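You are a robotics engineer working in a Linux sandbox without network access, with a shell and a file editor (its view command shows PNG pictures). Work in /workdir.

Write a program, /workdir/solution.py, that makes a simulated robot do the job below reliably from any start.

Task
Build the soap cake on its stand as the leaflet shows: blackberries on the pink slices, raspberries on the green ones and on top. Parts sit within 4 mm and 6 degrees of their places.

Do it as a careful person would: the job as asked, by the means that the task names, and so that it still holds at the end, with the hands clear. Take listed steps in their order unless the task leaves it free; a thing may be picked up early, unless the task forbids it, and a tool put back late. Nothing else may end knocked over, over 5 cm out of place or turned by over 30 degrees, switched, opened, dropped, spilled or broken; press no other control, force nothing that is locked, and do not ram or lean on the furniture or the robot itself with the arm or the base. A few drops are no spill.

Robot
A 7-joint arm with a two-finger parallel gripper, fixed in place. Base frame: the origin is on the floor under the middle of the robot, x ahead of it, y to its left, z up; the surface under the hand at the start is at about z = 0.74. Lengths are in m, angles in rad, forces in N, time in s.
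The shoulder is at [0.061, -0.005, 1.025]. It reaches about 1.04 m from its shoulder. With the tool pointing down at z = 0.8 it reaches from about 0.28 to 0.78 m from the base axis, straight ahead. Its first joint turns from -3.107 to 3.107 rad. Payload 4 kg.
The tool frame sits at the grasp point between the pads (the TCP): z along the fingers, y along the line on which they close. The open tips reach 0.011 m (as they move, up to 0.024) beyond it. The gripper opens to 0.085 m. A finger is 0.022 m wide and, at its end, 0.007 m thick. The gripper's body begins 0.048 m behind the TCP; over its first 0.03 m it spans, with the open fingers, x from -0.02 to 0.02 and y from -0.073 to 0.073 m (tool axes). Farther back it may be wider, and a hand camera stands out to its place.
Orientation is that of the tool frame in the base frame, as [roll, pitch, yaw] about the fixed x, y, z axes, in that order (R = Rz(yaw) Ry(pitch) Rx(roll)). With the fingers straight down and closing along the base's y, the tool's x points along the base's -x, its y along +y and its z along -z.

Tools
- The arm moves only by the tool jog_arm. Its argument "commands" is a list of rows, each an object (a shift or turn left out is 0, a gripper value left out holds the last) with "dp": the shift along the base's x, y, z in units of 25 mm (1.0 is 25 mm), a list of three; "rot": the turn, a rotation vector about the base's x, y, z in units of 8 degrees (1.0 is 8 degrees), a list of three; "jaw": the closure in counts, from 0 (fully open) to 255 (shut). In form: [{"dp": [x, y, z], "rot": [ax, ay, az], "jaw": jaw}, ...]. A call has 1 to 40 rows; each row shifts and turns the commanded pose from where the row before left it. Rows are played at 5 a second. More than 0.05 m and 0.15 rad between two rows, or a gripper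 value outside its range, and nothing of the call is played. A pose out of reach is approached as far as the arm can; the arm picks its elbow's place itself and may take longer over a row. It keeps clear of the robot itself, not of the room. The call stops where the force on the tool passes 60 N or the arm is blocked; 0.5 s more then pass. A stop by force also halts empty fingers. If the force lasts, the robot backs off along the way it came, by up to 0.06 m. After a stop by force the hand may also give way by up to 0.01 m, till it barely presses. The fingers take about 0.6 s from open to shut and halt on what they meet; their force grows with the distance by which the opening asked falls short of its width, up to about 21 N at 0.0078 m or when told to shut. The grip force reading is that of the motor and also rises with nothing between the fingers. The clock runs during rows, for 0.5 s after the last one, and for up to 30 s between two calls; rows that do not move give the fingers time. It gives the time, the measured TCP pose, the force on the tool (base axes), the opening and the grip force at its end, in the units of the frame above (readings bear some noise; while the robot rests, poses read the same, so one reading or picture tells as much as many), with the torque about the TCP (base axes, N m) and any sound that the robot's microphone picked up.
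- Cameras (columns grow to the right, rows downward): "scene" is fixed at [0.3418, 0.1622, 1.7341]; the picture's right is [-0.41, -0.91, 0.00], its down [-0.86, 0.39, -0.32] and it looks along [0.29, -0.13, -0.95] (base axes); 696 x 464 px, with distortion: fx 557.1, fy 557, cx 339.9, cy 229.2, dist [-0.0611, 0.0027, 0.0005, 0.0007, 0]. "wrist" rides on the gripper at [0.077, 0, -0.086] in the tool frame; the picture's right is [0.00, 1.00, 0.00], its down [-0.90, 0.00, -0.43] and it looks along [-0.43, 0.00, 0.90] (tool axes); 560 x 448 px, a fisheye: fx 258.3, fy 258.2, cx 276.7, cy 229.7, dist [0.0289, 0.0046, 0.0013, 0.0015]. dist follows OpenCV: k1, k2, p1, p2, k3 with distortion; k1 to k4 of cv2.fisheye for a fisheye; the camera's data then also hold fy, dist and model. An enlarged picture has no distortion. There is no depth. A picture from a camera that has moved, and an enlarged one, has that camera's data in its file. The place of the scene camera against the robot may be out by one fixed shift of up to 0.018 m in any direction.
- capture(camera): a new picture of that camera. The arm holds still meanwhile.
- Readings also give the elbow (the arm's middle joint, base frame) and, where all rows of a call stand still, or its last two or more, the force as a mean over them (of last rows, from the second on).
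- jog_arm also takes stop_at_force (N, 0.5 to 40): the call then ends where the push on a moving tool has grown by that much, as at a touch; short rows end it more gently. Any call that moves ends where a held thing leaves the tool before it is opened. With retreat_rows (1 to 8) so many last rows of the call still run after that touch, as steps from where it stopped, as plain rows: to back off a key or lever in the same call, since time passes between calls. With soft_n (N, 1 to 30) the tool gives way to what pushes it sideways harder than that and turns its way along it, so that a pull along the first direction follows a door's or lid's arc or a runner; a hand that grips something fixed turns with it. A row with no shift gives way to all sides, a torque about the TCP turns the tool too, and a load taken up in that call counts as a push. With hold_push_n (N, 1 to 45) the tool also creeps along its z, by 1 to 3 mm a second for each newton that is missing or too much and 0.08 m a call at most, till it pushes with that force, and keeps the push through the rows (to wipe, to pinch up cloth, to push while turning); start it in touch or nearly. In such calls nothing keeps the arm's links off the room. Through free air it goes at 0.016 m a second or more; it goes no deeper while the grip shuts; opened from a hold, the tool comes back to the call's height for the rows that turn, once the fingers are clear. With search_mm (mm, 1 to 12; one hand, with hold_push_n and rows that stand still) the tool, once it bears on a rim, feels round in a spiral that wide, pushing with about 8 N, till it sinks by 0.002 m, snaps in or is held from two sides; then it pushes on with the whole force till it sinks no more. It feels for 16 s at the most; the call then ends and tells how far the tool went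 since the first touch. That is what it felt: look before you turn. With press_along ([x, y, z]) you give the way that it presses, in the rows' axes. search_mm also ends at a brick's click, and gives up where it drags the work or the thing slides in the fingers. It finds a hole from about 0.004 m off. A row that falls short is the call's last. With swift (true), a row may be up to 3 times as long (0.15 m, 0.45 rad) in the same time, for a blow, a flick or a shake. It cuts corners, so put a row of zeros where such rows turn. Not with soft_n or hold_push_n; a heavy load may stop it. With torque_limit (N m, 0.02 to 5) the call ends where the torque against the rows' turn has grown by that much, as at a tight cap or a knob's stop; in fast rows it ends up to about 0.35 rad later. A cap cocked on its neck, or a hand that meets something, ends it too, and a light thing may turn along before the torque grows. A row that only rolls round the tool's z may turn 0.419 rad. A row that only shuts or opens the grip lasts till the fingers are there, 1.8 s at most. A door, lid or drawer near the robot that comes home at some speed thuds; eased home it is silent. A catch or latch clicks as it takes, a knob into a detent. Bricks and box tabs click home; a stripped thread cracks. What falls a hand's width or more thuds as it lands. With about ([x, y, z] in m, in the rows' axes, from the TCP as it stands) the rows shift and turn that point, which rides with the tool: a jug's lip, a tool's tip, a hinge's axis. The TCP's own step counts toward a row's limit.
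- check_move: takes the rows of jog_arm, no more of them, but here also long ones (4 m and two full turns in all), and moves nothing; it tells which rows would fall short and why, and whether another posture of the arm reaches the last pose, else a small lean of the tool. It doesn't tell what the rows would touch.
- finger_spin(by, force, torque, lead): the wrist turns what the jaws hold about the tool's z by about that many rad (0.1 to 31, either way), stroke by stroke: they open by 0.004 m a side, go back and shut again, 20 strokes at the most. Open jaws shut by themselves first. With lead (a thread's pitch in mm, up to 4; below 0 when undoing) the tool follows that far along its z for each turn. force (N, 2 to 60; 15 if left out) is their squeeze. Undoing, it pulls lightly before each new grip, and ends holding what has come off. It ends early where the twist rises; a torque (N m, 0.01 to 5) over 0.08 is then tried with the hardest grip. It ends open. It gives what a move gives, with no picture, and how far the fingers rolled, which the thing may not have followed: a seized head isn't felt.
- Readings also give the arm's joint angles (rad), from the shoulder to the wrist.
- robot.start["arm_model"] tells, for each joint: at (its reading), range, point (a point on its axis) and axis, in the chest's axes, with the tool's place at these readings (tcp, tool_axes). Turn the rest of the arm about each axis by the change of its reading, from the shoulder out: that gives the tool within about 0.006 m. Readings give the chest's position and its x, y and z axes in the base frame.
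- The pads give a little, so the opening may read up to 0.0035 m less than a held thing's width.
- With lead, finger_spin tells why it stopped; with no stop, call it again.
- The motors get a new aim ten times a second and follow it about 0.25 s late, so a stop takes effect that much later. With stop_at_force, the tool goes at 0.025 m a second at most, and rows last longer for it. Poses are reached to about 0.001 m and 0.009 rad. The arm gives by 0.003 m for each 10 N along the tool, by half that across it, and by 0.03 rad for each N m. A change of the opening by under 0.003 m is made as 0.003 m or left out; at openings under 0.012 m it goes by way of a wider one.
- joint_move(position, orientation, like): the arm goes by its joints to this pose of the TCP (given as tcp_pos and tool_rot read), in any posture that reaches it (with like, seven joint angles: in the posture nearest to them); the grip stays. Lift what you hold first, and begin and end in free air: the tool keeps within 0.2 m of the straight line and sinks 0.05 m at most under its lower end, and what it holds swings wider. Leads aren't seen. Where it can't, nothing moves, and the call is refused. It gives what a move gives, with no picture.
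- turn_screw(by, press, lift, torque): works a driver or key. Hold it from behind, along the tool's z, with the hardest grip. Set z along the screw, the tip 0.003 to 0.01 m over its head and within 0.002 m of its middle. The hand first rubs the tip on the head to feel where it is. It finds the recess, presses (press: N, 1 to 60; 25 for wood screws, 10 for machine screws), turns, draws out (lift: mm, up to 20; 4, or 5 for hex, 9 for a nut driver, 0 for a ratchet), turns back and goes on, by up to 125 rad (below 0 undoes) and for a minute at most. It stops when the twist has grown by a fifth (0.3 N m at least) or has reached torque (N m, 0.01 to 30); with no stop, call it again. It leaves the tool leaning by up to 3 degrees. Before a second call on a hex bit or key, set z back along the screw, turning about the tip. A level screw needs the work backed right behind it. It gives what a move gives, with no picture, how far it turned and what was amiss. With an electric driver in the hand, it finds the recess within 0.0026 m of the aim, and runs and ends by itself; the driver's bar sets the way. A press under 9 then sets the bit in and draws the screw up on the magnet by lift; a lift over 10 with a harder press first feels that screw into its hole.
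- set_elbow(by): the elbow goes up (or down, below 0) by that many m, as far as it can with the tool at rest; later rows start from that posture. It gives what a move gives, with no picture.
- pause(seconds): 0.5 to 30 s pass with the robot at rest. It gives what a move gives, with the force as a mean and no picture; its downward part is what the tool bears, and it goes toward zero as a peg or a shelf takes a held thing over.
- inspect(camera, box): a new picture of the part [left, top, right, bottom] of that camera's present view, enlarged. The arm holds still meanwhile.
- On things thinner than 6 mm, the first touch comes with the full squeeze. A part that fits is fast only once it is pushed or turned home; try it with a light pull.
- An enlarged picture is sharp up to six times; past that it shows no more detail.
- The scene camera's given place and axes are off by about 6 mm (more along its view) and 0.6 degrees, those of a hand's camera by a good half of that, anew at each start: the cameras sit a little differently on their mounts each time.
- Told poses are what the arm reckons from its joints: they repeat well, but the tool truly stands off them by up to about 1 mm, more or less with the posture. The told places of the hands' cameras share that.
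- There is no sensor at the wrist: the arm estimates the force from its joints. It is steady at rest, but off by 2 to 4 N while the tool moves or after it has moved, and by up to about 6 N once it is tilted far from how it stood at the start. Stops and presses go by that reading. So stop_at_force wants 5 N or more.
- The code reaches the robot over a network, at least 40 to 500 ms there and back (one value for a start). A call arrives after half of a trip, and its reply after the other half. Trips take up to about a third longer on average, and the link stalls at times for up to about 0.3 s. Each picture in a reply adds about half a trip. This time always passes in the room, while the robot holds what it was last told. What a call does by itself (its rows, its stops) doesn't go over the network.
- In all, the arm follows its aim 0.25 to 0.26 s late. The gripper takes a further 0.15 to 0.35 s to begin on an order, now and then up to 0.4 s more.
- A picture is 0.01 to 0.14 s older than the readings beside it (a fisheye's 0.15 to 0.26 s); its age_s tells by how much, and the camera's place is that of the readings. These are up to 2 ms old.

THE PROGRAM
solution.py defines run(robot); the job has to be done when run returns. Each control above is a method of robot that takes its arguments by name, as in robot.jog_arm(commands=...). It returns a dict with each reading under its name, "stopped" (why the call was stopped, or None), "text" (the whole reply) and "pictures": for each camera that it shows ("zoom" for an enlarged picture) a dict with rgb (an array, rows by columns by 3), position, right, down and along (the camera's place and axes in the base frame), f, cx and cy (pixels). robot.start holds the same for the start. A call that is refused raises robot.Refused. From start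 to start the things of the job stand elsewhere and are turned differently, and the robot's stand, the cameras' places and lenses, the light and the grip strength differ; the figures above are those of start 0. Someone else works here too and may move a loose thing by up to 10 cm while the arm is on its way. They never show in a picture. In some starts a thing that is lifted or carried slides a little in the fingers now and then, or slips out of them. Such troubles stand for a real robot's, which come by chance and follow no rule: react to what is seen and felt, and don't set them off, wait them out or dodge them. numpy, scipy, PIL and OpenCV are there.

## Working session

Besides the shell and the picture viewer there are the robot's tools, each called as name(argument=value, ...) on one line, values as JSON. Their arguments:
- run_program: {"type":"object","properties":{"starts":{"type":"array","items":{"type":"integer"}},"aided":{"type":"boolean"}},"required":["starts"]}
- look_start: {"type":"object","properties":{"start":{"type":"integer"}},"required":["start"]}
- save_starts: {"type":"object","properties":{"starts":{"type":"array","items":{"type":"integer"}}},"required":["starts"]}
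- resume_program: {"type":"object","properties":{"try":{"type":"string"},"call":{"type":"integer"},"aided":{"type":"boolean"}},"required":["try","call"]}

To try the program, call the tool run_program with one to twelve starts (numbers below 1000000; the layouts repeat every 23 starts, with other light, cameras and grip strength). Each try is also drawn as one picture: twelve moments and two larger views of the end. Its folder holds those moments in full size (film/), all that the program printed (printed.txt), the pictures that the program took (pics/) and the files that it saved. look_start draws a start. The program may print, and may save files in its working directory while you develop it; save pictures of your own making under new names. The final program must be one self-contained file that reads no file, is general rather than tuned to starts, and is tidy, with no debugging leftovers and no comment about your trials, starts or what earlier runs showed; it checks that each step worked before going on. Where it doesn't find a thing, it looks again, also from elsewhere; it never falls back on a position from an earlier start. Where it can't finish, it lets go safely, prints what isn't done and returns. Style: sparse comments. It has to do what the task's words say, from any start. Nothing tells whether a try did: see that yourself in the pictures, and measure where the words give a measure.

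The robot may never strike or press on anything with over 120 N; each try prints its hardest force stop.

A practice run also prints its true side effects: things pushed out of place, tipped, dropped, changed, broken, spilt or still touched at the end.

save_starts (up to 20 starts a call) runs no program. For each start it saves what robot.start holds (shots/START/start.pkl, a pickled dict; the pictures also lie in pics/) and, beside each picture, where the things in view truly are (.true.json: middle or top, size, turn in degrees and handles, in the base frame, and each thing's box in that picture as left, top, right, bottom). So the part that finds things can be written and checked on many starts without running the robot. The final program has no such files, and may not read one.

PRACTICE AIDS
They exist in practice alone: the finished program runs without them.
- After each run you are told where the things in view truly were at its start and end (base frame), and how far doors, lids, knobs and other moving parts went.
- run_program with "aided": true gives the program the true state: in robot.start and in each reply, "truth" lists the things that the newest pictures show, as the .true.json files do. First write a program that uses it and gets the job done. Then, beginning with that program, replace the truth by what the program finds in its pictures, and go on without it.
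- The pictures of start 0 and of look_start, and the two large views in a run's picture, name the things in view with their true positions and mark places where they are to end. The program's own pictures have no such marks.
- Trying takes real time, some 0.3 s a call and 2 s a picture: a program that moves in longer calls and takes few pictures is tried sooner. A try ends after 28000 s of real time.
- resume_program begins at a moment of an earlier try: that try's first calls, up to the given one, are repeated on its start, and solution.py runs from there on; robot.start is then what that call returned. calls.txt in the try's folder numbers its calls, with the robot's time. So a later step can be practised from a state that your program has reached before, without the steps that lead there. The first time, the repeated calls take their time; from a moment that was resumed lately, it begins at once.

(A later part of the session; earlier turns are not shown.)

run_program(starts=[46,47,48,49,50,51,52,53,54,55,56,57], aided=true)

```text
start 46: the program ran to its end; ended at 719 s after 443 calls; force stops 0; side effects: none; picture: runs/034_start46/film.png
truly, at the start (base frame, m): cake stand middle [0.55, 0.033, 0.766], turned -98.0 degrees; pink cake slice middle [0.532, 0.316, 0.771], turned 90.0 degrees; soap blackberry middle [0.722, 0.343, 0.754], turned -90.0 degrees; green cake slice middle [0.629, 0.316, 0.771], turned 90.0 degrees; big soap raspberry middle [0.722, 0.243, 0.754], turned -90.0 degrees; pink cake slice middle [0.532, -0.29, 0.771], turned -84.0 degrees; soap blackberry middle [0.722, 0.293, 0.754], turned -90.0 degrees; green cake slice middle [0.618, -0.183, 0.771], turned 96.0 degrees; big soap raspberry middle [0.722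, 0.193, 0.754], turned -90.0 degrees; pink cake slice middle [0.628, -0.28, 0.771], turned -84.0 degrees; soap blackberry middle [0.708, -0.147, 0.754], turned -84.0 degrees; green cake slice middle [0.522, -0.193, 0.771], turned 96.0 degrees; big soap raspberry middle [0.718, -0.247, 0.754], turned -84.0 degrees; pink cake slice middle [0.629, 0.219, 0.771], turned -90.0 degrees; soap blackberry middle [0.713, -0.197, 0.754], turned -84.0 degrees; green cake slice middle [0.532, 0.219, 0.771], turned -90.0 degrees
truly, at the end (base frame, m): cake stand middle [0.55, 0.033, 0.766], turned -98.0 degrees; pink cake slice middle [0.558, 0.089, 0.813], turned 82.0 degrees; soap blackberry middle [0.494, 0.041, 0.844], turned -141.0 degrees; green cake slice middle [0.505, 0.0, 0.813], turned -143.0 degrees; big soap raspberry middle [0.584, -0.012, 0.844], turned -167.0 degrees; pink cake slice middle [0.605, 0.025, 0.813], turned -8.0 degrees; soap blackberry middle [0.543, -0.023, 0.844], turned 175.0 degrees; green cake slice middle [0.516, 0.078, 0.813], turned 127.0 degrees; big soap raspberry middle [0.597, 0.068, 0.844], turned -2.0 degrees; pink cake slice middle [0.494, 0.041, 0.813], turned 172.0 degrees; soap blackberry middle [0.607, 0.025, 0.844], turned -174.0 degrees; green cake slice middle [0.595, 0.067, 0.813], turned 37.0 degrees; big soap raspberry middle [0.515, 0.079, 0.844], turned -99.0 degrees; pink cake slice middle [0.542, -0.022, 0.813], turned -97.0 degrees; soap blackberry middle [0.557, 0.09, 0.844], turned -148.0 degrees; green cake slice middle [0.583, -0.012, 0.813], turned -52.0 degrees
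Looking again: the pink slice is not where it was.
The cake is built.

start 47: the program ran to its end; ended at 930 s after 541 calls; force stops 0; side effects: none; picture: runs/034_start47/film.png
truly, at the start (base frame, m): cake stand middle [0.56, 0.041, 0.766], turned -91.0 degrees; pink cake slice middle [0.534, 0.314, 0.771], turned 90.0 degrees; soap blackberry middle [0.724, 0.34, 0.754], turned -90.0 degrees; green cake slice middle [0.631, 0.314, 0.771], turned 90.0 degrees; big soap raspberry middle [0.724, 0.24, 0.754], turned -90.0 degrees; pink cake slice middle [0.413, -0.263, 0.771], turned -105.0 degrees; soap blackberry middle [0.724, 0.29, 0.754], turned -90.0 degrees; green cake slice middle [0.531, -0.193, 0.771], turned 75.0 degrees; big soap raspberry middle [0.724, 0.19, 0.754], turned -90.0 degrees; pink cake slice middle [0.507, -0.288, 0.771], turned -105.0 degrees; soap blackberry middle [0.628, -0.192, 0.754], turned -105.0 degrees; green cake slice middle [0.438, -0.169, 0.771], turned 75.0 degrees; big soap raspberry middle [0.603, -0.288, 0.754], turned -105.0 degrees; pink cake slice middle [0.631, 0.216, 0.771], turned -90.0 degrees; soap blackberry middle [0.615, -0.24, 0.754], turned -105.0 degrees; green cake slice middle [0.534, 0.216, 0.771], turned -90.0 degrees
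truly, at the end (base frame, m): cake stand middle [0.56, 0.041, 0.766], turned -91.0 degrees; pink cake slice middle [0.561, 0.097, 0.813], turned 89.0 degrees; soap blackberry middle [0.501, 0.042, 0.844], turned 46.0 degrees; green cake slice middle [0.6, 0.081, 0.813], turned 44.0 degrees; big soap raspberry middle [0.518, 0.002, 0.844], turned -48.0 degrees; pink cake slice middle [0.502, 0.042, 0.813], turned 179.0 degrees; soap blackberry middle [0.559, -0.017, 0.844], turned -178.0 degrees; green cake slice middle [0.52, 0.083, 0.813], turned 134.0 degrees; big soap raspberry middle [0.52, 0.083, 0.844], turned -167.0 degrees; pink cake slice middle [0.616, 0.04, 0.813], turned -1.0 degrees; soap blackberry middle [0.561, 0.099, 0.844], turned 40.0 degrees; green cake slice middle [0.599, 0.0, 0.813], turned -46.0 degrees; big soap raspberry middle [0.602, 0.081, 0.844], turned -23.0 degrees; pink cake slice middle [0.559, -0.015, 0.813], turned -91.0 degrees; soap blackberry middle [0.617, 0.04, 0.844], turned -2.0 degrees; green cake slice middle [0.518, 0.001, 0.813], turned -135.0 degrees
The cake is built.

start 48: the program ran to its end; ended at 868 s after 444 calls; force stops 0; side effects: none; picture: runs/034_start48/film.png
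truly, at the start (base frame, m): cake stand middle [0.598, 0.021, 0.766], turned -90.0 degrees; pink cake slice middle [0.504, 0.323, 0.771], turned 90.0 degrees; soap blackberry middle [0.694, 0.35, 0.754], turned -90.0 degrees; green cake slice middle [0.601, 0.323, 0.771], turned 90.0 degrees; big soap raspberry middle [0.694, 0.25, 0.754], turned -90.0 degrees; pink cake slice middle [0.475, -0.286, 0.771], turned -89.0 degrees; soap blackberry middle [0.694, 0.3, 0.754], turned -90.0 degrees; green cake slice middle [0.57, -0.187, 0.771], turned 91.0 degrees; big soap raspberry middle [0.694, 0.2, 0.754], turned -90.0 degrees; pink cake slice middle [0.572, -0.284, 0.771], turned -89.0 degrees; soap blackberry middle [0.662, -0.158, 0.754], turned -89.0 degrees; green cake slice middle [0.473, -0.189, 0.771], turned 91.0 degrees; big soap raspberry middle [0.665, -0.258, 0.754], turned -89.0 degrees; pink cake slice middle [0.601, 0.226, 0.771], turned -90.0 degrees; soap blackberry middle [0.663, -0.208, 0.754], turned -89.0 degrees; green cake slice middle [0.504, 0.225, 0.771], turned -90.0 degrees
truly, at the end (base frame, m): cake stand middle [0.598, 0.021, 0.766], turned -90.0 degrees; pink cake slice middle [0.598, 0.077, 0.813], turned 90.0 degrees; soap blackberry middle [0.54, 0.02, 0.844], turned -151.0 degrees; green cake slice middle [0.638, 0.061, 0.813], turned 45.0 degrees; big soap raspberry middle [0.557, 0.06, 0.844], turned -118.0 degrees; pink cake slice middle [0.542, 0.02, 0.813], turned 180.0 degrees; soap blackberry middle [0.654, 0.02, 0.844], turned -113.0 degrees; green cake slice middle [0.558, 0.06, 0.813], turned 135.0 degrees; big soap raspberry middle [0.638, 0.061, 0.844], turned 170.0 degrees; pink cake slice middle [0.654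, 0.021, 0.813], turned 0.0 degrees; soap blackberry middle [0.599, 0.077, 0.844], turned 34.0 degrees; green cake slice middle [0.559, -0.019, 0.813], turned -135.0 degrees; big soap raspberry middle [0.639, -0.02, 0.844], turned -20.0 degrees; pink cake slice middle [0.598, -0.036, 0.813], turned -90.0 degrees; soap blackberry middle [0.598, -0.036, 0.844], turned -30.0 degrees; green cake slice middle [0.638, -0.019, 0.813], turned -44.0 degrees
The cake is built.

start 49: the program ran to its end; ended at 972 s after 478 calls; force stops 0; side effects: none; picture: runs/034_start49/film.png
truly, at the start (base frame, m): cake stand middle [0.594, 0.13, 0.766], turned -90.0 degrees; pink cake slice middle [0.489, 0.42, 0.771], turned 85.0 degrees; soap blackberry middle [0.68, 0.429, 0.754], turned -95.0 degrees; green cake slice middle [0.585, 0.411, 0.771], turned 85.0 degrees; big soap raspberry middle [0.671, 0.329, 0.754], turned -95.0 degrees; pink cake slice middle [0.518, -0.143, 0.771], turned -92.0 degrees; soap blackberry middle [0.676, 0.379, 0.754], turned -95.0 degrees; green cake slice middle [0.618, -0.049, 0.771], turned 88.0 degrees; big soap raspberry middle [0.667, 0.28, 0.754], turned -95.0 degrees; pink cake slice middle [0.615, -0.147, 0.771], turned -92.0 degrees; soap blackberry middle [0.712, -0.027, 0.754], turned -92.0 degrees; green cake slice middle [0.522, -0.045, 0.771], turned 88.0 degrees; big soap raspberry middle [0.708, -0.127, 0.754], turned -92.0 degrees; pink cake slice middle [0.576, 0.314, 0.771], turned -95.0 degrees; soap blackberry middle [0.71, -0.077, 0.754], turned -92.0 degrees; green cake slice middle [0.48, 0.323, 0.771], turned -95.0 degrees
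truly, at the end (base frame, m): cake stand middle [0.594, 0.13, 0.766], turned -90.0 degrees; pink cake slice middle [0.594, 0.186, 0.813], turned 90.0 degrees; soap blackberry middle [0.536, 0.13, 0.844], turned 162.0 degrees; green cake slice middle [0.634, 0.09, 0.813], turned -44.0 degrees; big soap raspberry middle [0.636, 0.171, 0.844], turned -69.0 degrees; pink cake slice middle [0.537, 0.131, 0.813], turned 180.0 degrees; soap blackberry middle [0.652, 0.13, 0.844], turned -156.0 degrees; green cake slice middle [0.634, 0.171, 0.813], turned 45.0 degrees; big soap raspberry middle [0.555, 0.17, 0.844], turned -175.0 degrees; pink cake slice middle [0.651, 0.13, 0.813], turned 0.0 degrees; soap blackberry middle [0.595, 0.072, 0.844], turned -116.0 degrees; green cake slice middle [0.554, 0.17, 0.813], turned 135.0 degrees; big soap raspberry middle [0.635, 0.089, 0.844], turned -28.0 degrees; pink cake slice middle [0.594, 0.074, 0.813], turned -90.0 degrees; soap blackberry middle [0.594, 0.188, 0.844], turned 27.0 degrees; green cake slice middle [0.554, 0.09, 0.813], turned -135.0 degrees
The cake is built.

start 50: the program ran to its end; ended at 702 s after 437 calls; force stops 0; side effects: none; picture: runs/034_start50/film.png
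truly, at the start (base frame, m): cake stand middle [0.558, 0.027, 0.766], turned -93.0 degrees; pink cake slice middle [0.51, 0.302, 0.771], turned 96.0 degrees; soap blackberry middle [0.696, 0.346, 0.754], turned -84.0 degrees; green cake slice middle [0.606, 0.311, 0.771], turned 96.0 degrees; big soap raspberry middle [0.706, 0.247, 0.754], turned -84.0 degrees; pink cake slice middle [0.471, -0.26, 0.771], turned -100.0 degrees; soap blackberry middle [0.701, 0.296, 0.754], turned -84.0 degrees; green cake slice middle [0.583, -0.181, 0.771], turned 80.0 degrees; big soap raspberry middle [0.711, 0.197, 0.754], turned -84.0 degrees; pink cake slice middle [0.566, -0.277, 0.771], turned -100.0 degrees; soap blackberry middle [0.679, -0.172, 0.754], turned -100.0 degrees; green cake slice middle [0.488, -0.164, 0.771], turned 80.0 degrees; big soap raspberry middle [0.662, -0.27, 0.754], turned -100.0 degrees; pink cake slice middle [0.616, 0.214, 0.771], turned -84.0 degrees; soap blackberry middle [0.671, -0.221, 0.754], turned -100.0 degrees; green cake slice middle [0.519, 0.205, 0.771], turned -84.0 degrees
truly, at the end (base frame, m): cake stand middle [0.558, 0.027, 0.766], turned -93.0 degrees; pink cake slice middle [0.561, 0.083, 0.813], turned 87.0 degrees; soap blackberry middle [0.501, 0.03, 0.844], turned -154.0 degrees; green cake slice middle [0.521, 0.068, 0.813], turned 132.0 degrees; big soap raspberry middle [0.514, -0.012, 0.844], turned -50.0 degrees; pink cake slice middle [0.502, 0.03, 0.813], turned 177.0 degrees; soap blackberry middle [0.555, -0.031, 0.844], turned 160.0 degrees; green cake slice middle [0.6, 0.064, 0.813], turned 42.0 degrees; big soap raspberry middle [0.52, 0.069, 0.844], turned 145.0 degrees; pink cake slice middle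 [0.614, 0.024, 0.813], turned -3.0 degrees; soap blackberry middle [0.616, 0.024, 0.844], turned 15.0 degrees; green cake slice middle [0.516, -0.011, 0.813], turned -139.0 degrees; big soap raspberry middle [0.601, 0.066, 0.844], turned -160.0 degrees; pink cake slice middle [0.555, -0.029, 0.813], turned -93.0 degrees; soap blackberry middle [0.561, 0.084, 0.844], turned 8.0 degrees; green cake slice middle [0.595, -0.015, 0.813], turned -48.0 degrees
The cake is built.

start 51: the program ran to its end; ended at 820 s after 439 calls; force stops 0; side effects: none; picture: runs/034_start51/film.png
truly, at the start (base frame, m): cake stand middle [0.573, 0.144, 0.766], turned -88.0 degrees; pink cake slice middle [0.465, 0.417, 0.771], turned 89.0 degrees; soap blackberry middle [0.655, 0.441, 0.754], turned -91.0 degrees; green cake slice middle [0.562, 0.416, 0.771], turned 89.0 degrees; big soap raspberry middle [0.653, 0.341, 0.754], turned -91.0 degrees; pink cake slice middle [0.522, -0.179, 0.771], turned -92.0 degrees; soap blackberry middle [0.654, 0.391, 0.754], turned -91.0 degrees; green cake slice middle [0.623, -0.085, 0.771], turned 88.0 degrees; big soap raspberry middle [0.653, 0.291, 0.754], turned -91.0 degrees; pink cake slice middle [0.619, -0.183, 0.771], turned -92.0 degrees; soap blackberry middle [0.717, -0.063, 0.754], turned -92.0 degrees; green cake slice middle [0.526, -0.081, 0.771], turned 88.0 degrees; big soap raspberry middle [0.713, -0.163, 0.754], turned -92.0 degrees; pink cake slice middle [0.56, 0.319, 0.771], turned -91.0 degrees; soap blackberry middle [0.715, -0.113, 0.754], turned -92.0 degrees; green cake slice middle [0.463, 0.32, 0.771], turned -91.0 degrees
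truly, at the end (base frame, m): cake stand middle [0.573, 0.144, 0.766], turned -88.0 degrees; pink cake slice middle [0.571, 0.2, 0.813], turned 91.0 degrees; soap blackberry middle [0.516, 0.144, 0.844], turned 157.0 degrees; green cake slice middle [0.535, 0.103, 0.813], turned -134.0 degrees; big soap raspberry middle [0.532, 0.184, 0.844], turned -118.0 degrees; pink cake slice middle [0.517, 0.143, 0.813], turned -178.0 degrees; soap blackberry middle [0.631, 0.146, 0.844], turned -174.0 degrees; green cake slice middle [0.612, 0.185, 0.813], turned 47.0 degrees; big soap raspberry middle [0.615, 0.106, 0.844], turned 161.0 degrees; pink cake slice middle [0.63, 0.146, 0.813], turned 2.0 degrees; soap blackberry middle [0.571, 0.201, 0.844], turned -115.0 degrees; green cake slice middle [0.532, 0.183, 0.813], turned 136.0 degrees; big soap raspberry middle [0.612, 0.186, 0.844], turned -119.0 degrees; pink cake slice middle [0.575, 0.088, 0.813], turned -88.0 degrees; soap blackberry middle [0.575, 0.087, 0.844], turned -115.0 degrees; green cake slice middle [0.614, 0.106, 0.813], turned -43.0 degrees
The cake is built.

start 52: the program ran to its end; ended at 787 s after 480 calls; force stops 0; side effects: none; picture: runs/034_start52/film.png
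truly, at the start (base frame, m): cake stand middle [0.605, 0.03, 0.766], turned -90.0 degrees; pink cake slice middle [0.534, 0.314, 0.771], turned 90.0 degrees; soap blackberry middle [0.724, 0.34, 0.754], turned -90.0 degrees; green cake slice middle [0.631, 0.314, 0.771], turned 90.0 degrees; big soap raspberry middle [0.724, 0.24, 0.754], turned -90.0 degrees; pink cake slice middle [0.506, -0.257, 0.771], turned -93.0 degrees; soap blackberry middle [0.724, 0.29, 0.754], turned -90.0 degrees; green cake slice middle [0.608, -0.164, 0.771], turned 87.0 degrees; big soap raspberry middle [0.724, 0.19, 0.754], turned -90.0 degrees; pink cake slice middle [0.603, -0.262, 0.771], turned -93.0 degrees; soap blackberry middle [0.702, -0.143, 0.754], turned -93.0 degrees; green cake slice middle [0.511, -0.159, 0.771], turned 87.0 degrees; big soap raspberry middle [0.697, -0.243, 0.754], turned -93.0 degrees; pink cake slice middle [0.631, 0.216, 0.771], turned -90.0 degrees; soap blackberry middle [0.7, -0.193, 0.754], turned -93.0 degrees; green cake slice middle [0.534, 0.216, 0.771], turned -90.0 degrees
truly, at the end (base frame, m): cake stand middle [0.605, 0.03, 0.766], turned -90.0 degrees; pink cake slice middle [0.605, 0.086, 0.813], turned 90.0 degrees; soap blackberry middle [0.547, 0.029, 0.844], turned -151.0 degrees; green cake slice middle [0.646, -0.01, 0.813], turned -45.0 degrees; big soap raspberry middle [0.647, 0.07, 0.844], turned -66.0 degrees; pink cake slice middle [0.548, 0.03, 0.813], turned 180.0 degrees; soap blackberry middle [0.662, 0.03, 0.844], turned -89.0 degrees; green cake slice middle [0.565, 0.07, 0.813], turned 135.0 degrees; big soap raspberry middle [0.564, 0.071, 0.844], turned 173.0 degrees; pink cake slice middle [0.606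, -0.027, 0.813], turned -90.0 degrees; soap blackberry middle [0.606, 0.088, 0.844], turned -115.0 degrees; green cake slice middle [0.645, 0.07, 0.813], turned 45.0 degrees; big soap raspberry middle [0.646, -0.01, 0.844], turned -170.0 degrees; pink cake slice middle [0.661, 0.03, 0.813], turned 0.0 degrees; soap blackberry middle [0.606, -0.027, 0.844], turned -37.0 degrees; green cake slice middle [0.564, -0.011, 0.813], turned -135.0 degrees
Looking again: the core slipped out of the fingers.
The cake is built.

start 53: the program ran to its end; ended at 1741 s after 995 calls; force stops 0; side effects: none; picture: runs/034_start53/film.png
truly, at the start (base frame, m): cake stand middle [0.547, 0.036, 0.766], turned -95.0 degrees; pink cake slice middle [0.534, 0.314, 0.771], turned 90.0 degrees; soap blackberry middle [0.724, 0.34, 0.754], turned -90.0 degrees; green cake slice middle [0.631, 0.314, 0.771], turned 90.0 degrees; big soap raspberry middle [0.724, 0.24, 0.754], turned -90.0 degrees; pink cake slice middle [0.445, -0.328, 0.771], turned -66.0 degrees; soap blackberry middle [0.724, 0.29, 0.754], turned -90.0 degrees; green cake slice middle [0.494, -0.199, 0.771], turned 114.0 degrees; big soap raspberry middle [0.724, 0.19, 0.754], turned -90.0 degrees; pink cake slice middle [0.533, -0.288, 0.771], turned -66.0 degrees; soap blackberry middle [0.568, -0.137, 0.754], turned -66.0 degrees; green cake slice middle [0.405, -0.239, 0.771], turned 114.0 degrees; big soap raspberry middle [0.609, -0.229, 0.754], turned -66.0 degrees; pink cake slice middle [0.631, 0.216, 0.771], turned -90.0 degrees; soap blackberry middle [0.588, -0.183, 0.754], turned -66.0 degrees; green cake slice middle [0.534, 0.216, 0.771], turned -90.0 degrees
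truly, at the end (base frame, m): cake stand middle [0.547, 0.036, 0.766], turned -95.0 degrees; pink cake slice middle [0.551, 0.093, 0.813], turned 85.0 degrees; soap blackberry middle [0.487, 0.04, 0.844], turned -158.0 degrees; green cake slice middle [0.51, 0.08, 0.813], turned 131.0 degrees; big soap raspberry middle [0.503, -0.001, 0.844], turned -51.0 degrees; pink cake slice middle [0.489, 0.041, 0.813], turned 175.0 degrees; soap blackberry middle [0.543, -0.022, 0.844], turned -180.0 degrees; green cake slice middle [0.59, 0.072, 0.813], turned 40.0 degrees; big soap raspberry middle [0.509, 0.08, 0.844], turned -170.0 degrees; pink cake slice middle [0.603, 0.031, 0.813], turned -5.0 degrees; soap blackberry middle [0.551, 0.093, 0.844], turned 34.0 degrees; green cake slice middle [0.502, -0.001, 0.813], turned -140.0 degrees; big soap raspberry middle [0.591, 0.073, 0.844], turned 6.0 degrees; pink cake slice middle [0.542, -0.021, 0.813], turned -95.0 degrees; soap blackberry middle [0.603, 0.03, 0.844], turned -49.0 degrees; green cake slice middle [0.583, -0.007, 0.813], turned -49.0 degrees
Looking again: the green slice is not where it was.
Looking again: the green slice is not where it was.
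Looking again: the green slice is not where it was.
Looking again: the green slice is not where it was.
Looking again: the green slice is not where it was.
Looking again: the green slice is not where it was.
Looking again: the green slice is not where it was.
Looking again: the green slice is not where it was.
Looking again: the green slice is not where it was.
Looking again: the green slice is not where it was.
Looking again: the green slice is not where it was.
Looking again: the green slice is not where it was.
Looking again: the green slice is not where it was.
Looking again: the green slice is not where it was.
Looking again: the green slice is not where it was.
Looking again: the green slice is not where it was.
Looking again: the green slice is not where it was.
Looking again: the green slice is not where it was.
Looking again: the green slice is not where it was.
Looking again: the green slice is not where it was.
Looking again: the green slice is not where it was.
Looking again: the green slice is not where it was.
Looking again: the green slice is not where it was.
Looking again: the green slice is not where it was.
Looking again: the green slice is not where it was.
Looking again: the green slice is not where it was.
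Looking again: the green slice is not where it was.
Looking again: the green slice is not where it was.
Looking again: the green slice is not where it was.
Looking again: the core slipped out of the fingers.
Looking again: the core is not where it was.
The cake is built.

start 54: the program ran to its end; ended at 915 s after 542 calls; force stops 0; side effects: none; picture: runs/034_start54/film.png
truly, at the start (base frame, m): cake stand middle [0.628, -0.012, 0.766], turned -96.0 degrees; pink cake slice middle [0.553, 0.269, 0.771], turned 89.0 degrees; soap blackberry middle [0.744, 0.292, 0.754], turned -91.0 degrees; green cake slice middle [0.65, 0.267, 0.771], turned 89.0 degrees; big soap raspberry middle [0.742, 0.192, 0.754], turned -91.0 degrees; pink cake slice middle [0.461, -0.322, 0.771], turned -100.0 degrees; soap blackberry middle [0.743, 0.242, 0.754], turned -91.0 degrees; green cake slice middle [0.573, -0.243, 0.771], turned 80.0 degrees; big soap raspberry middle [0.741, 0.142, 0.754], turned -91.0 degrees; pink cake slice middle [0.556, -0.339, 0.771], turned -100.0 degrees; soap blackberry middle [0.669, -0.233, 0.754], turned -100.0 degrees; green cake slice middle [0.477, -0.226, 0.771], turned 80.0 degrees; big soap raspberry middle [0.652, -0.331, 0.754], turned -100.0 degrees; pink cake slice middle [0.649, 0.17, 0.771], turned -91.0 degrees; soap blackberry middle [0.66, -0.282, 0.754], turned -100.0 degrees; green cake slice middle [0.552, 0.171, 0.771], turned -91.0 degrees
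truly, at the end (base frame, m): cake stand middle [0.628, -0.012, 0.766], turned -96.0 degrees; pink cake slice middle [0.634, 0.044, 0.813], turned 84.0 degrees; soap blackberry middle [0.621, -0.069, 0.844], turned -169.0 degrees; green cake slice middle [0.584, -0.047, 0.813], turned -141.0 degrees; big soap raspberry middle [0.673, 0.023, 0.844], turned -91.0 degrees; pink cake slice middle [0.572, -0.006, 0.813], turned 173.0 degrees; soap blackberry middle [0.685, -0.017, 0.844], turned -118.0 degrees; green cake slice middle [0.593, 0.031, 0.813], turned 129.0 degrees; big soap raspberry middle [0.665, -0.057, 0.844], turned 172.0 degrees; pink cake slice middle [0.621, -0.068, 0.813], turned -96.0 degrees; soap blackberry middle [0.634, 0.045, 0.844], turned 40.0 degrees; green cake slice middle [0.672, 0.023, 0.813], turned 39.0 degrees; big soap raspberry middle [0.592, 0.033, 0.844], turned -46.0 degrees; pink cake slice middle [0.683, -0.018, 0.813], turned -6.0 degrees; soap blackberry middle [0.571, -0.006, 0.844], turned -146.0 degrees; green cake slice middle [0.663, -0.057, 0.813], turned -51.0 degrees
Looking again: the pink slice slipped out of the fingers.
The cake is built.

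start 55: the program ran to its end; ended at 890 s after 496 calls; force stops 0; side effects: none; picture: runs/034_start55/film.png
truly, at the start (base frame, m): cake stand middle [0.599, 0.024, 0.766], turned -87.0 degrees; pink cake slice middle [0.485, 0.308, 0.771], turned 90.0 degrees; soap blackberry middle [0.675, 0.336, 0.754], turned -90.0 degrees; green cake slice middle [0.582, 0.309, 0.771], turned 90.0 degrees; big soap raspberry middle [0.675, 0.236, 0.754], turned -90.0 degrees; pink cake slice middle [0.509, -0.289, 0.771], turned -86.0 degrees; soap blackberry middle [0.675, 0.286, 0.754], turned -90.0 degrees; green cake slice middle [0.599, -0.184, 0.771], turned 94.0 degrees; big soap raspberry middle [0.676, 0.186, 0.754], turned -90.0 degrees; pink cake slice middle [0.606, -0.281, 0.771], turned -86.0 degrees; soap blackberry middle [0.69, -0.151, 0.754], turned -86.0 degrees; green cake slice middle [0.502, -0.191, 0.771], turned 94.0 degrees; big soap raspberry middle [0.697, -0.251, 0.754], turned -86.0 degrees; pink cake slice middle [0.582, 0.211, 0.771], turned -90.0 degrees; soap blackberry middle [0.693, -0.201, 0.754], turned -86.0 degrees; green cake slice middle [0.485, 0.211, 0.771], turned -90.0 degrees
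truly, at the end (base frame, m): cake stand middle [0.599, 0.024, 0.766], turned -87.0 degrees; pink cake slice middle [0.597, 0.08, 0.813], turned 93.0 degrees; soap blackberry middle [0.656, 0.028, 0.844], turned -117.0 degrees; green cake slice middle [0.637, 0.066, 0.813], turned 47.0 degrees; big soap raspberry middle [0.638, 0.067, 0.844], turned -61.0 degrees; pink cake slice middle [0.655, 0.027, 0.813], turned 3.0 degrees; soap blackberry middle [0.541, 0.021, 0.844], turned 169.0 degrees; green cake slice middle [0.557, 0.062, 0.813], turned 137.0 degrees; big soap raspberry middle [0.643, -0.015, 0.844], turned 141.0 degrees; pink cake slice middle [0.602, -0.032, 0.813], turned -87.0 degrees; soap blackberry middle [0.596, 0.081, 0.844], turned 39.0 degrees; green cake slice middle [0.561, -0.019, 0.813], turned -132.0 degrees; big soap raspberry middle [0.556, 0.063, 0.844], turned 24.0 degrees; pink cake slice middle [0.541, 0.021, 0.813], turned -177.0 degrees; soap blackberry middle [0.602, -0.032, 0.844], turned -21.0 degrees; green cake slice middle [0.64, -0.014, 0.813], turned -42.0 degrees
Looking again: the tier is not where it was.
The cake is built.

start 56: the program ran to its end; ended at 731 s after 451 calls; force stops 0; side effects: none; picture: runs/034_start56/film.png
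truly, at the start (base frame, m): cake stand middle [0.555, 0.025, 0.766], turned 88.0 degrees; pink cake slice middle [0.524, 0.306, 0.771], turned 90.0 degrees; soap blackberry middle [0.714, 0.333, 0.754], turned -90.0 degrees; green cake slice middle [0.621, 0.307, 0.771], turned 90.0 degrees; big soap raspberry middle [0.714, 0.233, 0.754], turned -90.0 degrees; pink cake slice middle [0.501, -0.298, 0.771], turned -89.0 degrees; soap blackberry middle [0.714, 0.283, 0.754], turned -90.0 degrees; green cake slice middle [0.596, -0.199, 0.771], turned 91.0 degrees; big soap raspberry middle [0.714, 0.183, 0.754], turned -90.0 degrees; pink cake slice middle [0.598, -0.297, 0.771], turned -89.0 degrees; soap blackberry middle [0.689, -0.171, 0.754], turned -89.0 degrees; green cake slice middle [0.499, -0.201, 0.771], turned 91.0 degrees; big soap raspberry middle [0.69, -0.271, 0.754], turned -89.0 degrees; pink cake slice middle [0.621, 0.209, 0.771], turned -90.0 degrees; soap blackberry middle [0.689, -0.221, 0.754], turned -89.0 degrees; green cake slice middle [0.524, 0.209, 0.771], turned -90.0 degrees
truly, at the end (base frame, m): cake stand middle [0.555, 0.025, 0.766], turned 88.0 degrees; pink cake slice middle [0.557, 0.081, 0.813], turned 87.0 degrees; soap blackberry middle [0.497, 0.028, 0.844], turned -156.0 degrees; green cake slice middle [0.516, 0.066, 0.813], turned 133.0 degrees; big soap raspberry middle [0.511, -0.014, 0.844], turned -50.0 degrees; pink cake slice middle [0.61, 0.023, 0.813], turned -2.0 degrees; soap blackberry middle [0.551, -0.032, 0.844], turned -43.0 degrees; green cake slice middle [0.596, 0.063, 0.813], turned 43.0 degrees; big soap raspberry middle [0.596, 0.064, 0.844], turned -135.0 degrees; pink cake slice middle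 [0.552, -0.031, 0.813], turned -93.0 degrees; soap blackberry middle [0.609, 0.022, 0.844], turned -140.0 degrees; green cake slice middle [0.593, -0.016, 0.813], turned -48.0 degrees; big soap raspberry middle [0.594, -0.017, 0.844], turned 158.0 degrees; pink cake slice middle [0.498, 0.028, 0.813], turned 178.0 degrees; soap blackberry middle [0.557, 0.083, 0.844], turned -149.0 degrees; green cake slice middle [0.513, -0.013, 0.813], turned -137.0 degrees
Looking again: the pink slice is not where it was.
The cake is built.

start 57: the program ran to its end; ended at 788 s after 486 calls; force stops 0; side effects: none; picture: runs/034_start57/film.png
truly, at the start (base frame, m): cake stand middle [0.585, 0.033, 0.766], turned -97.0 degrees; pink cake slice middle [0.518, 0.317, 0.771], turned 92.0 degrees; soap blackberry middle [0.707, 0.35, 0.754], turned -88.0 degrees; green cake slice middle [0.614, 0.32, 0.771], turned 92.0 degrees; big soap raspberry middle [0.71, 0.25, 0.754], turned -88.0 degrees; pink cake slice middle [0.523, -0.271, 0.771], turned -91.0 degrees; soap blackberry middle [0.708, 0.3, 0.754], turned -88.0 degrees; green cake slice middle [0.622, -0.176, 0.771], turned 89.0 degrees; big soap raspberry middle [0.712, 0.2, 0.754], turned -88.0 degrees; pink cake slice middle [0.62, -0.273, 0.771], turned -91.0 degrees; soap blackberry middle [0.716, -0.152, 0.754], turned -91.0 degrees; green cake slice middle [0.526, -0.173, 0.771], turned 89.0 degrees; big soap raspberry middle [0.714, -0.252, 0.754], turned -91.0 degrees; pink cake slice middle [0.618, 0.223, 0.771], turned -88.0 degrees; soap blackberry middle [0.715, -0.202, 0.754], turned -91.0 degrees; green cake slice middle [0.521, 0.219, 0.771], turned -88.0 degrees
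truly, at the end (base frame, m): cake stand middle [0.585, 0.033, 0.766], turned -97.0 degrees; pink cake slice middle [0.592, 0.089, 0.813], turned 83.0 degrees; soap blackberry middle [0.528, 0.041, 0.844], turned -159.0 degrees; green cake slice middle [0.621, -0.011, 0.813], turned -52.0 degrees; big soap raspberry middle [0.631, 0.069, 0.844], turned -74.0 degrees; pink cake slice middle [0.53, 0.04, 0.813], turned 173.0 degrees; soap blackberry middle [0.579, -0.023, 0.844], turned 147.0 degrees; green cake slice middle [0.63, 0.068, 0.813], turned 38.0 degrees; big soap raspberry middle [0.622, -0.011, 0.844], turned -23.0 degrees; pink cake slice middle [0.641, 0.026, 0.813], turned -7.0 degrees; soap blackberry middle [0.591, 0.089, 0.844], turned -150.0 degrees; green cake slice middle [0.552, 0.077, 0.813], turned 128.0 degrees; big soap raspberry middle [0.551, 0.077, 0.844], turned 124.0 degrees; pink cake slice middle [0.578, -0.022, 0.813], turned -97.0 degrees; soap blackberry middle [0.642, 0.026, 0.844], turned -159.0 degrees; green cake slice middle [0.541, -0.001, 0.813], turned -142.0 degrees
The cake is built.
```

```bash
cd /workdir && ls && wc -l src/* && cat mk.sh && cat ev.sh tl.sh && python score.py 034_start46 034_start47 034_start48 034_start49 034_start50 034_start51 034_start52 034_start53 034_start54 034_start55 034_start56 034_start57 2>&1 | tail -40
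```

```text
__pycache__
aided.py
ana.py
base.py
calls.py
calls2.py
col.py
col2.py
dev.py
e1.py
ed.py
ev.sh
f.sh
fit2.py
fit3.py
fit_slice.py
fit_stand.py
geo.py
mk.sh
mont.py
o1.txt
o2.txt
pics
runs
score.py
shots
solution.py
src
src_011
src_015
src_034
start0
t1.py
t10.py
t11.py
t12.py
t13.py
t14.py
t15.py
t16.py
t17.py
t18.py
t19.py
t2.py
t20.py
t21.py
t22.py
t23.py
t24.py
t25.py
t26.py
t27.py
t3.py
t30.py
t31.py
t32.py
t33.py
t34.py
t35.py
t36.py
t37.py
t38.py
t39.py
t4.py
t40.py
t41.py
t42.py
t43.py
t44.py
t45.py
t46.py
t47.py
t5.py
t6.py
t7.py
t8.py
t9.py
tl.sh
tmp
util.py
v.png
x1.py
x2.py
x3.py
x4.py
x5.py
x6.py
  302 src/a_geometry.py
  443 src/b_vision.py
  309 src/c_bench.py
  147 src/d_arm.py
  192 src/e_plan.py
  553 src/f_job.py
   82 src/z_debug.py
 2028 total
#!/bin/bash
cd /workdir && cat src/[a-y]_*.py src/z_debug.py $1 > solution.py && python -m py_compile solution.py && wc -l solution.py
#!/bin/bash
# events of runs
for d in "$@"; do echo "== $d: $(tail -1 runs/$d/log.txt)"; grep -E "surprise|misplaced|aside|locate|stuck|bad grip|Error|sound|left the|blocked|passed" runs/$d/log.txt | sed -e 's/; the commanded pose.*got//' -e 's/  */ /g' | cut -c1-${W:-130} | head -${N:-10}; done
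#!/bin/bash
for r in "$@"; do echo == $r; grep -E "${P:-TEST|RESULT|truth|locate|surprise|stuck|aside|gripped|bad grip|STOP|Error}" runs/$r/log.txt | sed -e 's/stopped in row.*got//' -e 's/  */ /g' -e 's/slack=\[[^]]*\]//' -e 's/ n=3//' -e 's/\.[0-9],/,/g' -e 's/\(STOP\).*/\1/' -e 's/ \(pink\|green\) slice//' -e 's/surprise why=/!/' -e 's/gripped opening=/G /' | cut -c1-75 | tr '\n' '|' | sed 's/|c[0-9]* TEST/\nTEST/g'; echo; done
034_start46 slice n=8 0.8mm 1deg berry n=7 1.5mm 0deg | own n 19 max 0.53 top [0.18, 0.37, 0.24] | The cake is built.
034_start47 slice n=8 2.0mm 1deg berry n=7 1.9mm 0deg | own n 19 max 0.43 top [0.25, 0.34, 0.27] | The cake is built.
034_start48 slice n=8 1.0mm 1deg berry n=7 1.6mm 0deg | own n 19 max 0.6 top [0.21, 0.6, 0.31] | The cake is built.
034_start49 slice n=8 1.5mm 1deg berry n=7 1.7mm 0deg | own n 19 max 0.45 top [0.33, 0.45, 0.23] | The cake is built.
034_start50 slice n=8 0.8mm 1deg berry n=7 1.7mm 0deg | own n 19 max 0.4 top [0.22, 0.4, 0.36] | The cake is built.
034_start51 slice n=8 1.0mm 1deg berry n=7 2.1mm 0deg | own n 19 max 0.43 top [0.24, 0.43, 0.25] | The cake is built.
034_start52 slice n=8 2.0mm 0deg berry n=7 1.7mm 0deg | own n 19 max 0.52 top [0.09, 0.37, 0.33] | The cake is built.
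034_start53 slice n=8 2.3mm 1deg berry n=7 3.2mm 0deg | own n 19 max 0.54 top [0.16, 0.5, 0.43] | The cake is built.
034_start54 slice n=8 1.5mm 1deg berry n=7 1.2mm 0deg | own n 19 max 0.55 top [0.12, 0.55, 0.34] | The cake is built.
034_start55 slice n=8 2.1mm 1deg berry n=7 1.7mm 0deg | own n 19 max 0.52 top [0.24, 0.52, 0.2] | The cake is built.
034_start56 slice n=8 1.5mm 1deg berry n=7 3.4mm 0deg | own n 19 max 0.51 top [0.22, 0.39, 0.32] | The cake is built.
034_start57 slice n=8 1.5mm 0deg berry n=7 2.1mm 0deg | own n 19 max 0.63 top [0.2, 0.63, 0.29] | The cake is built.
```

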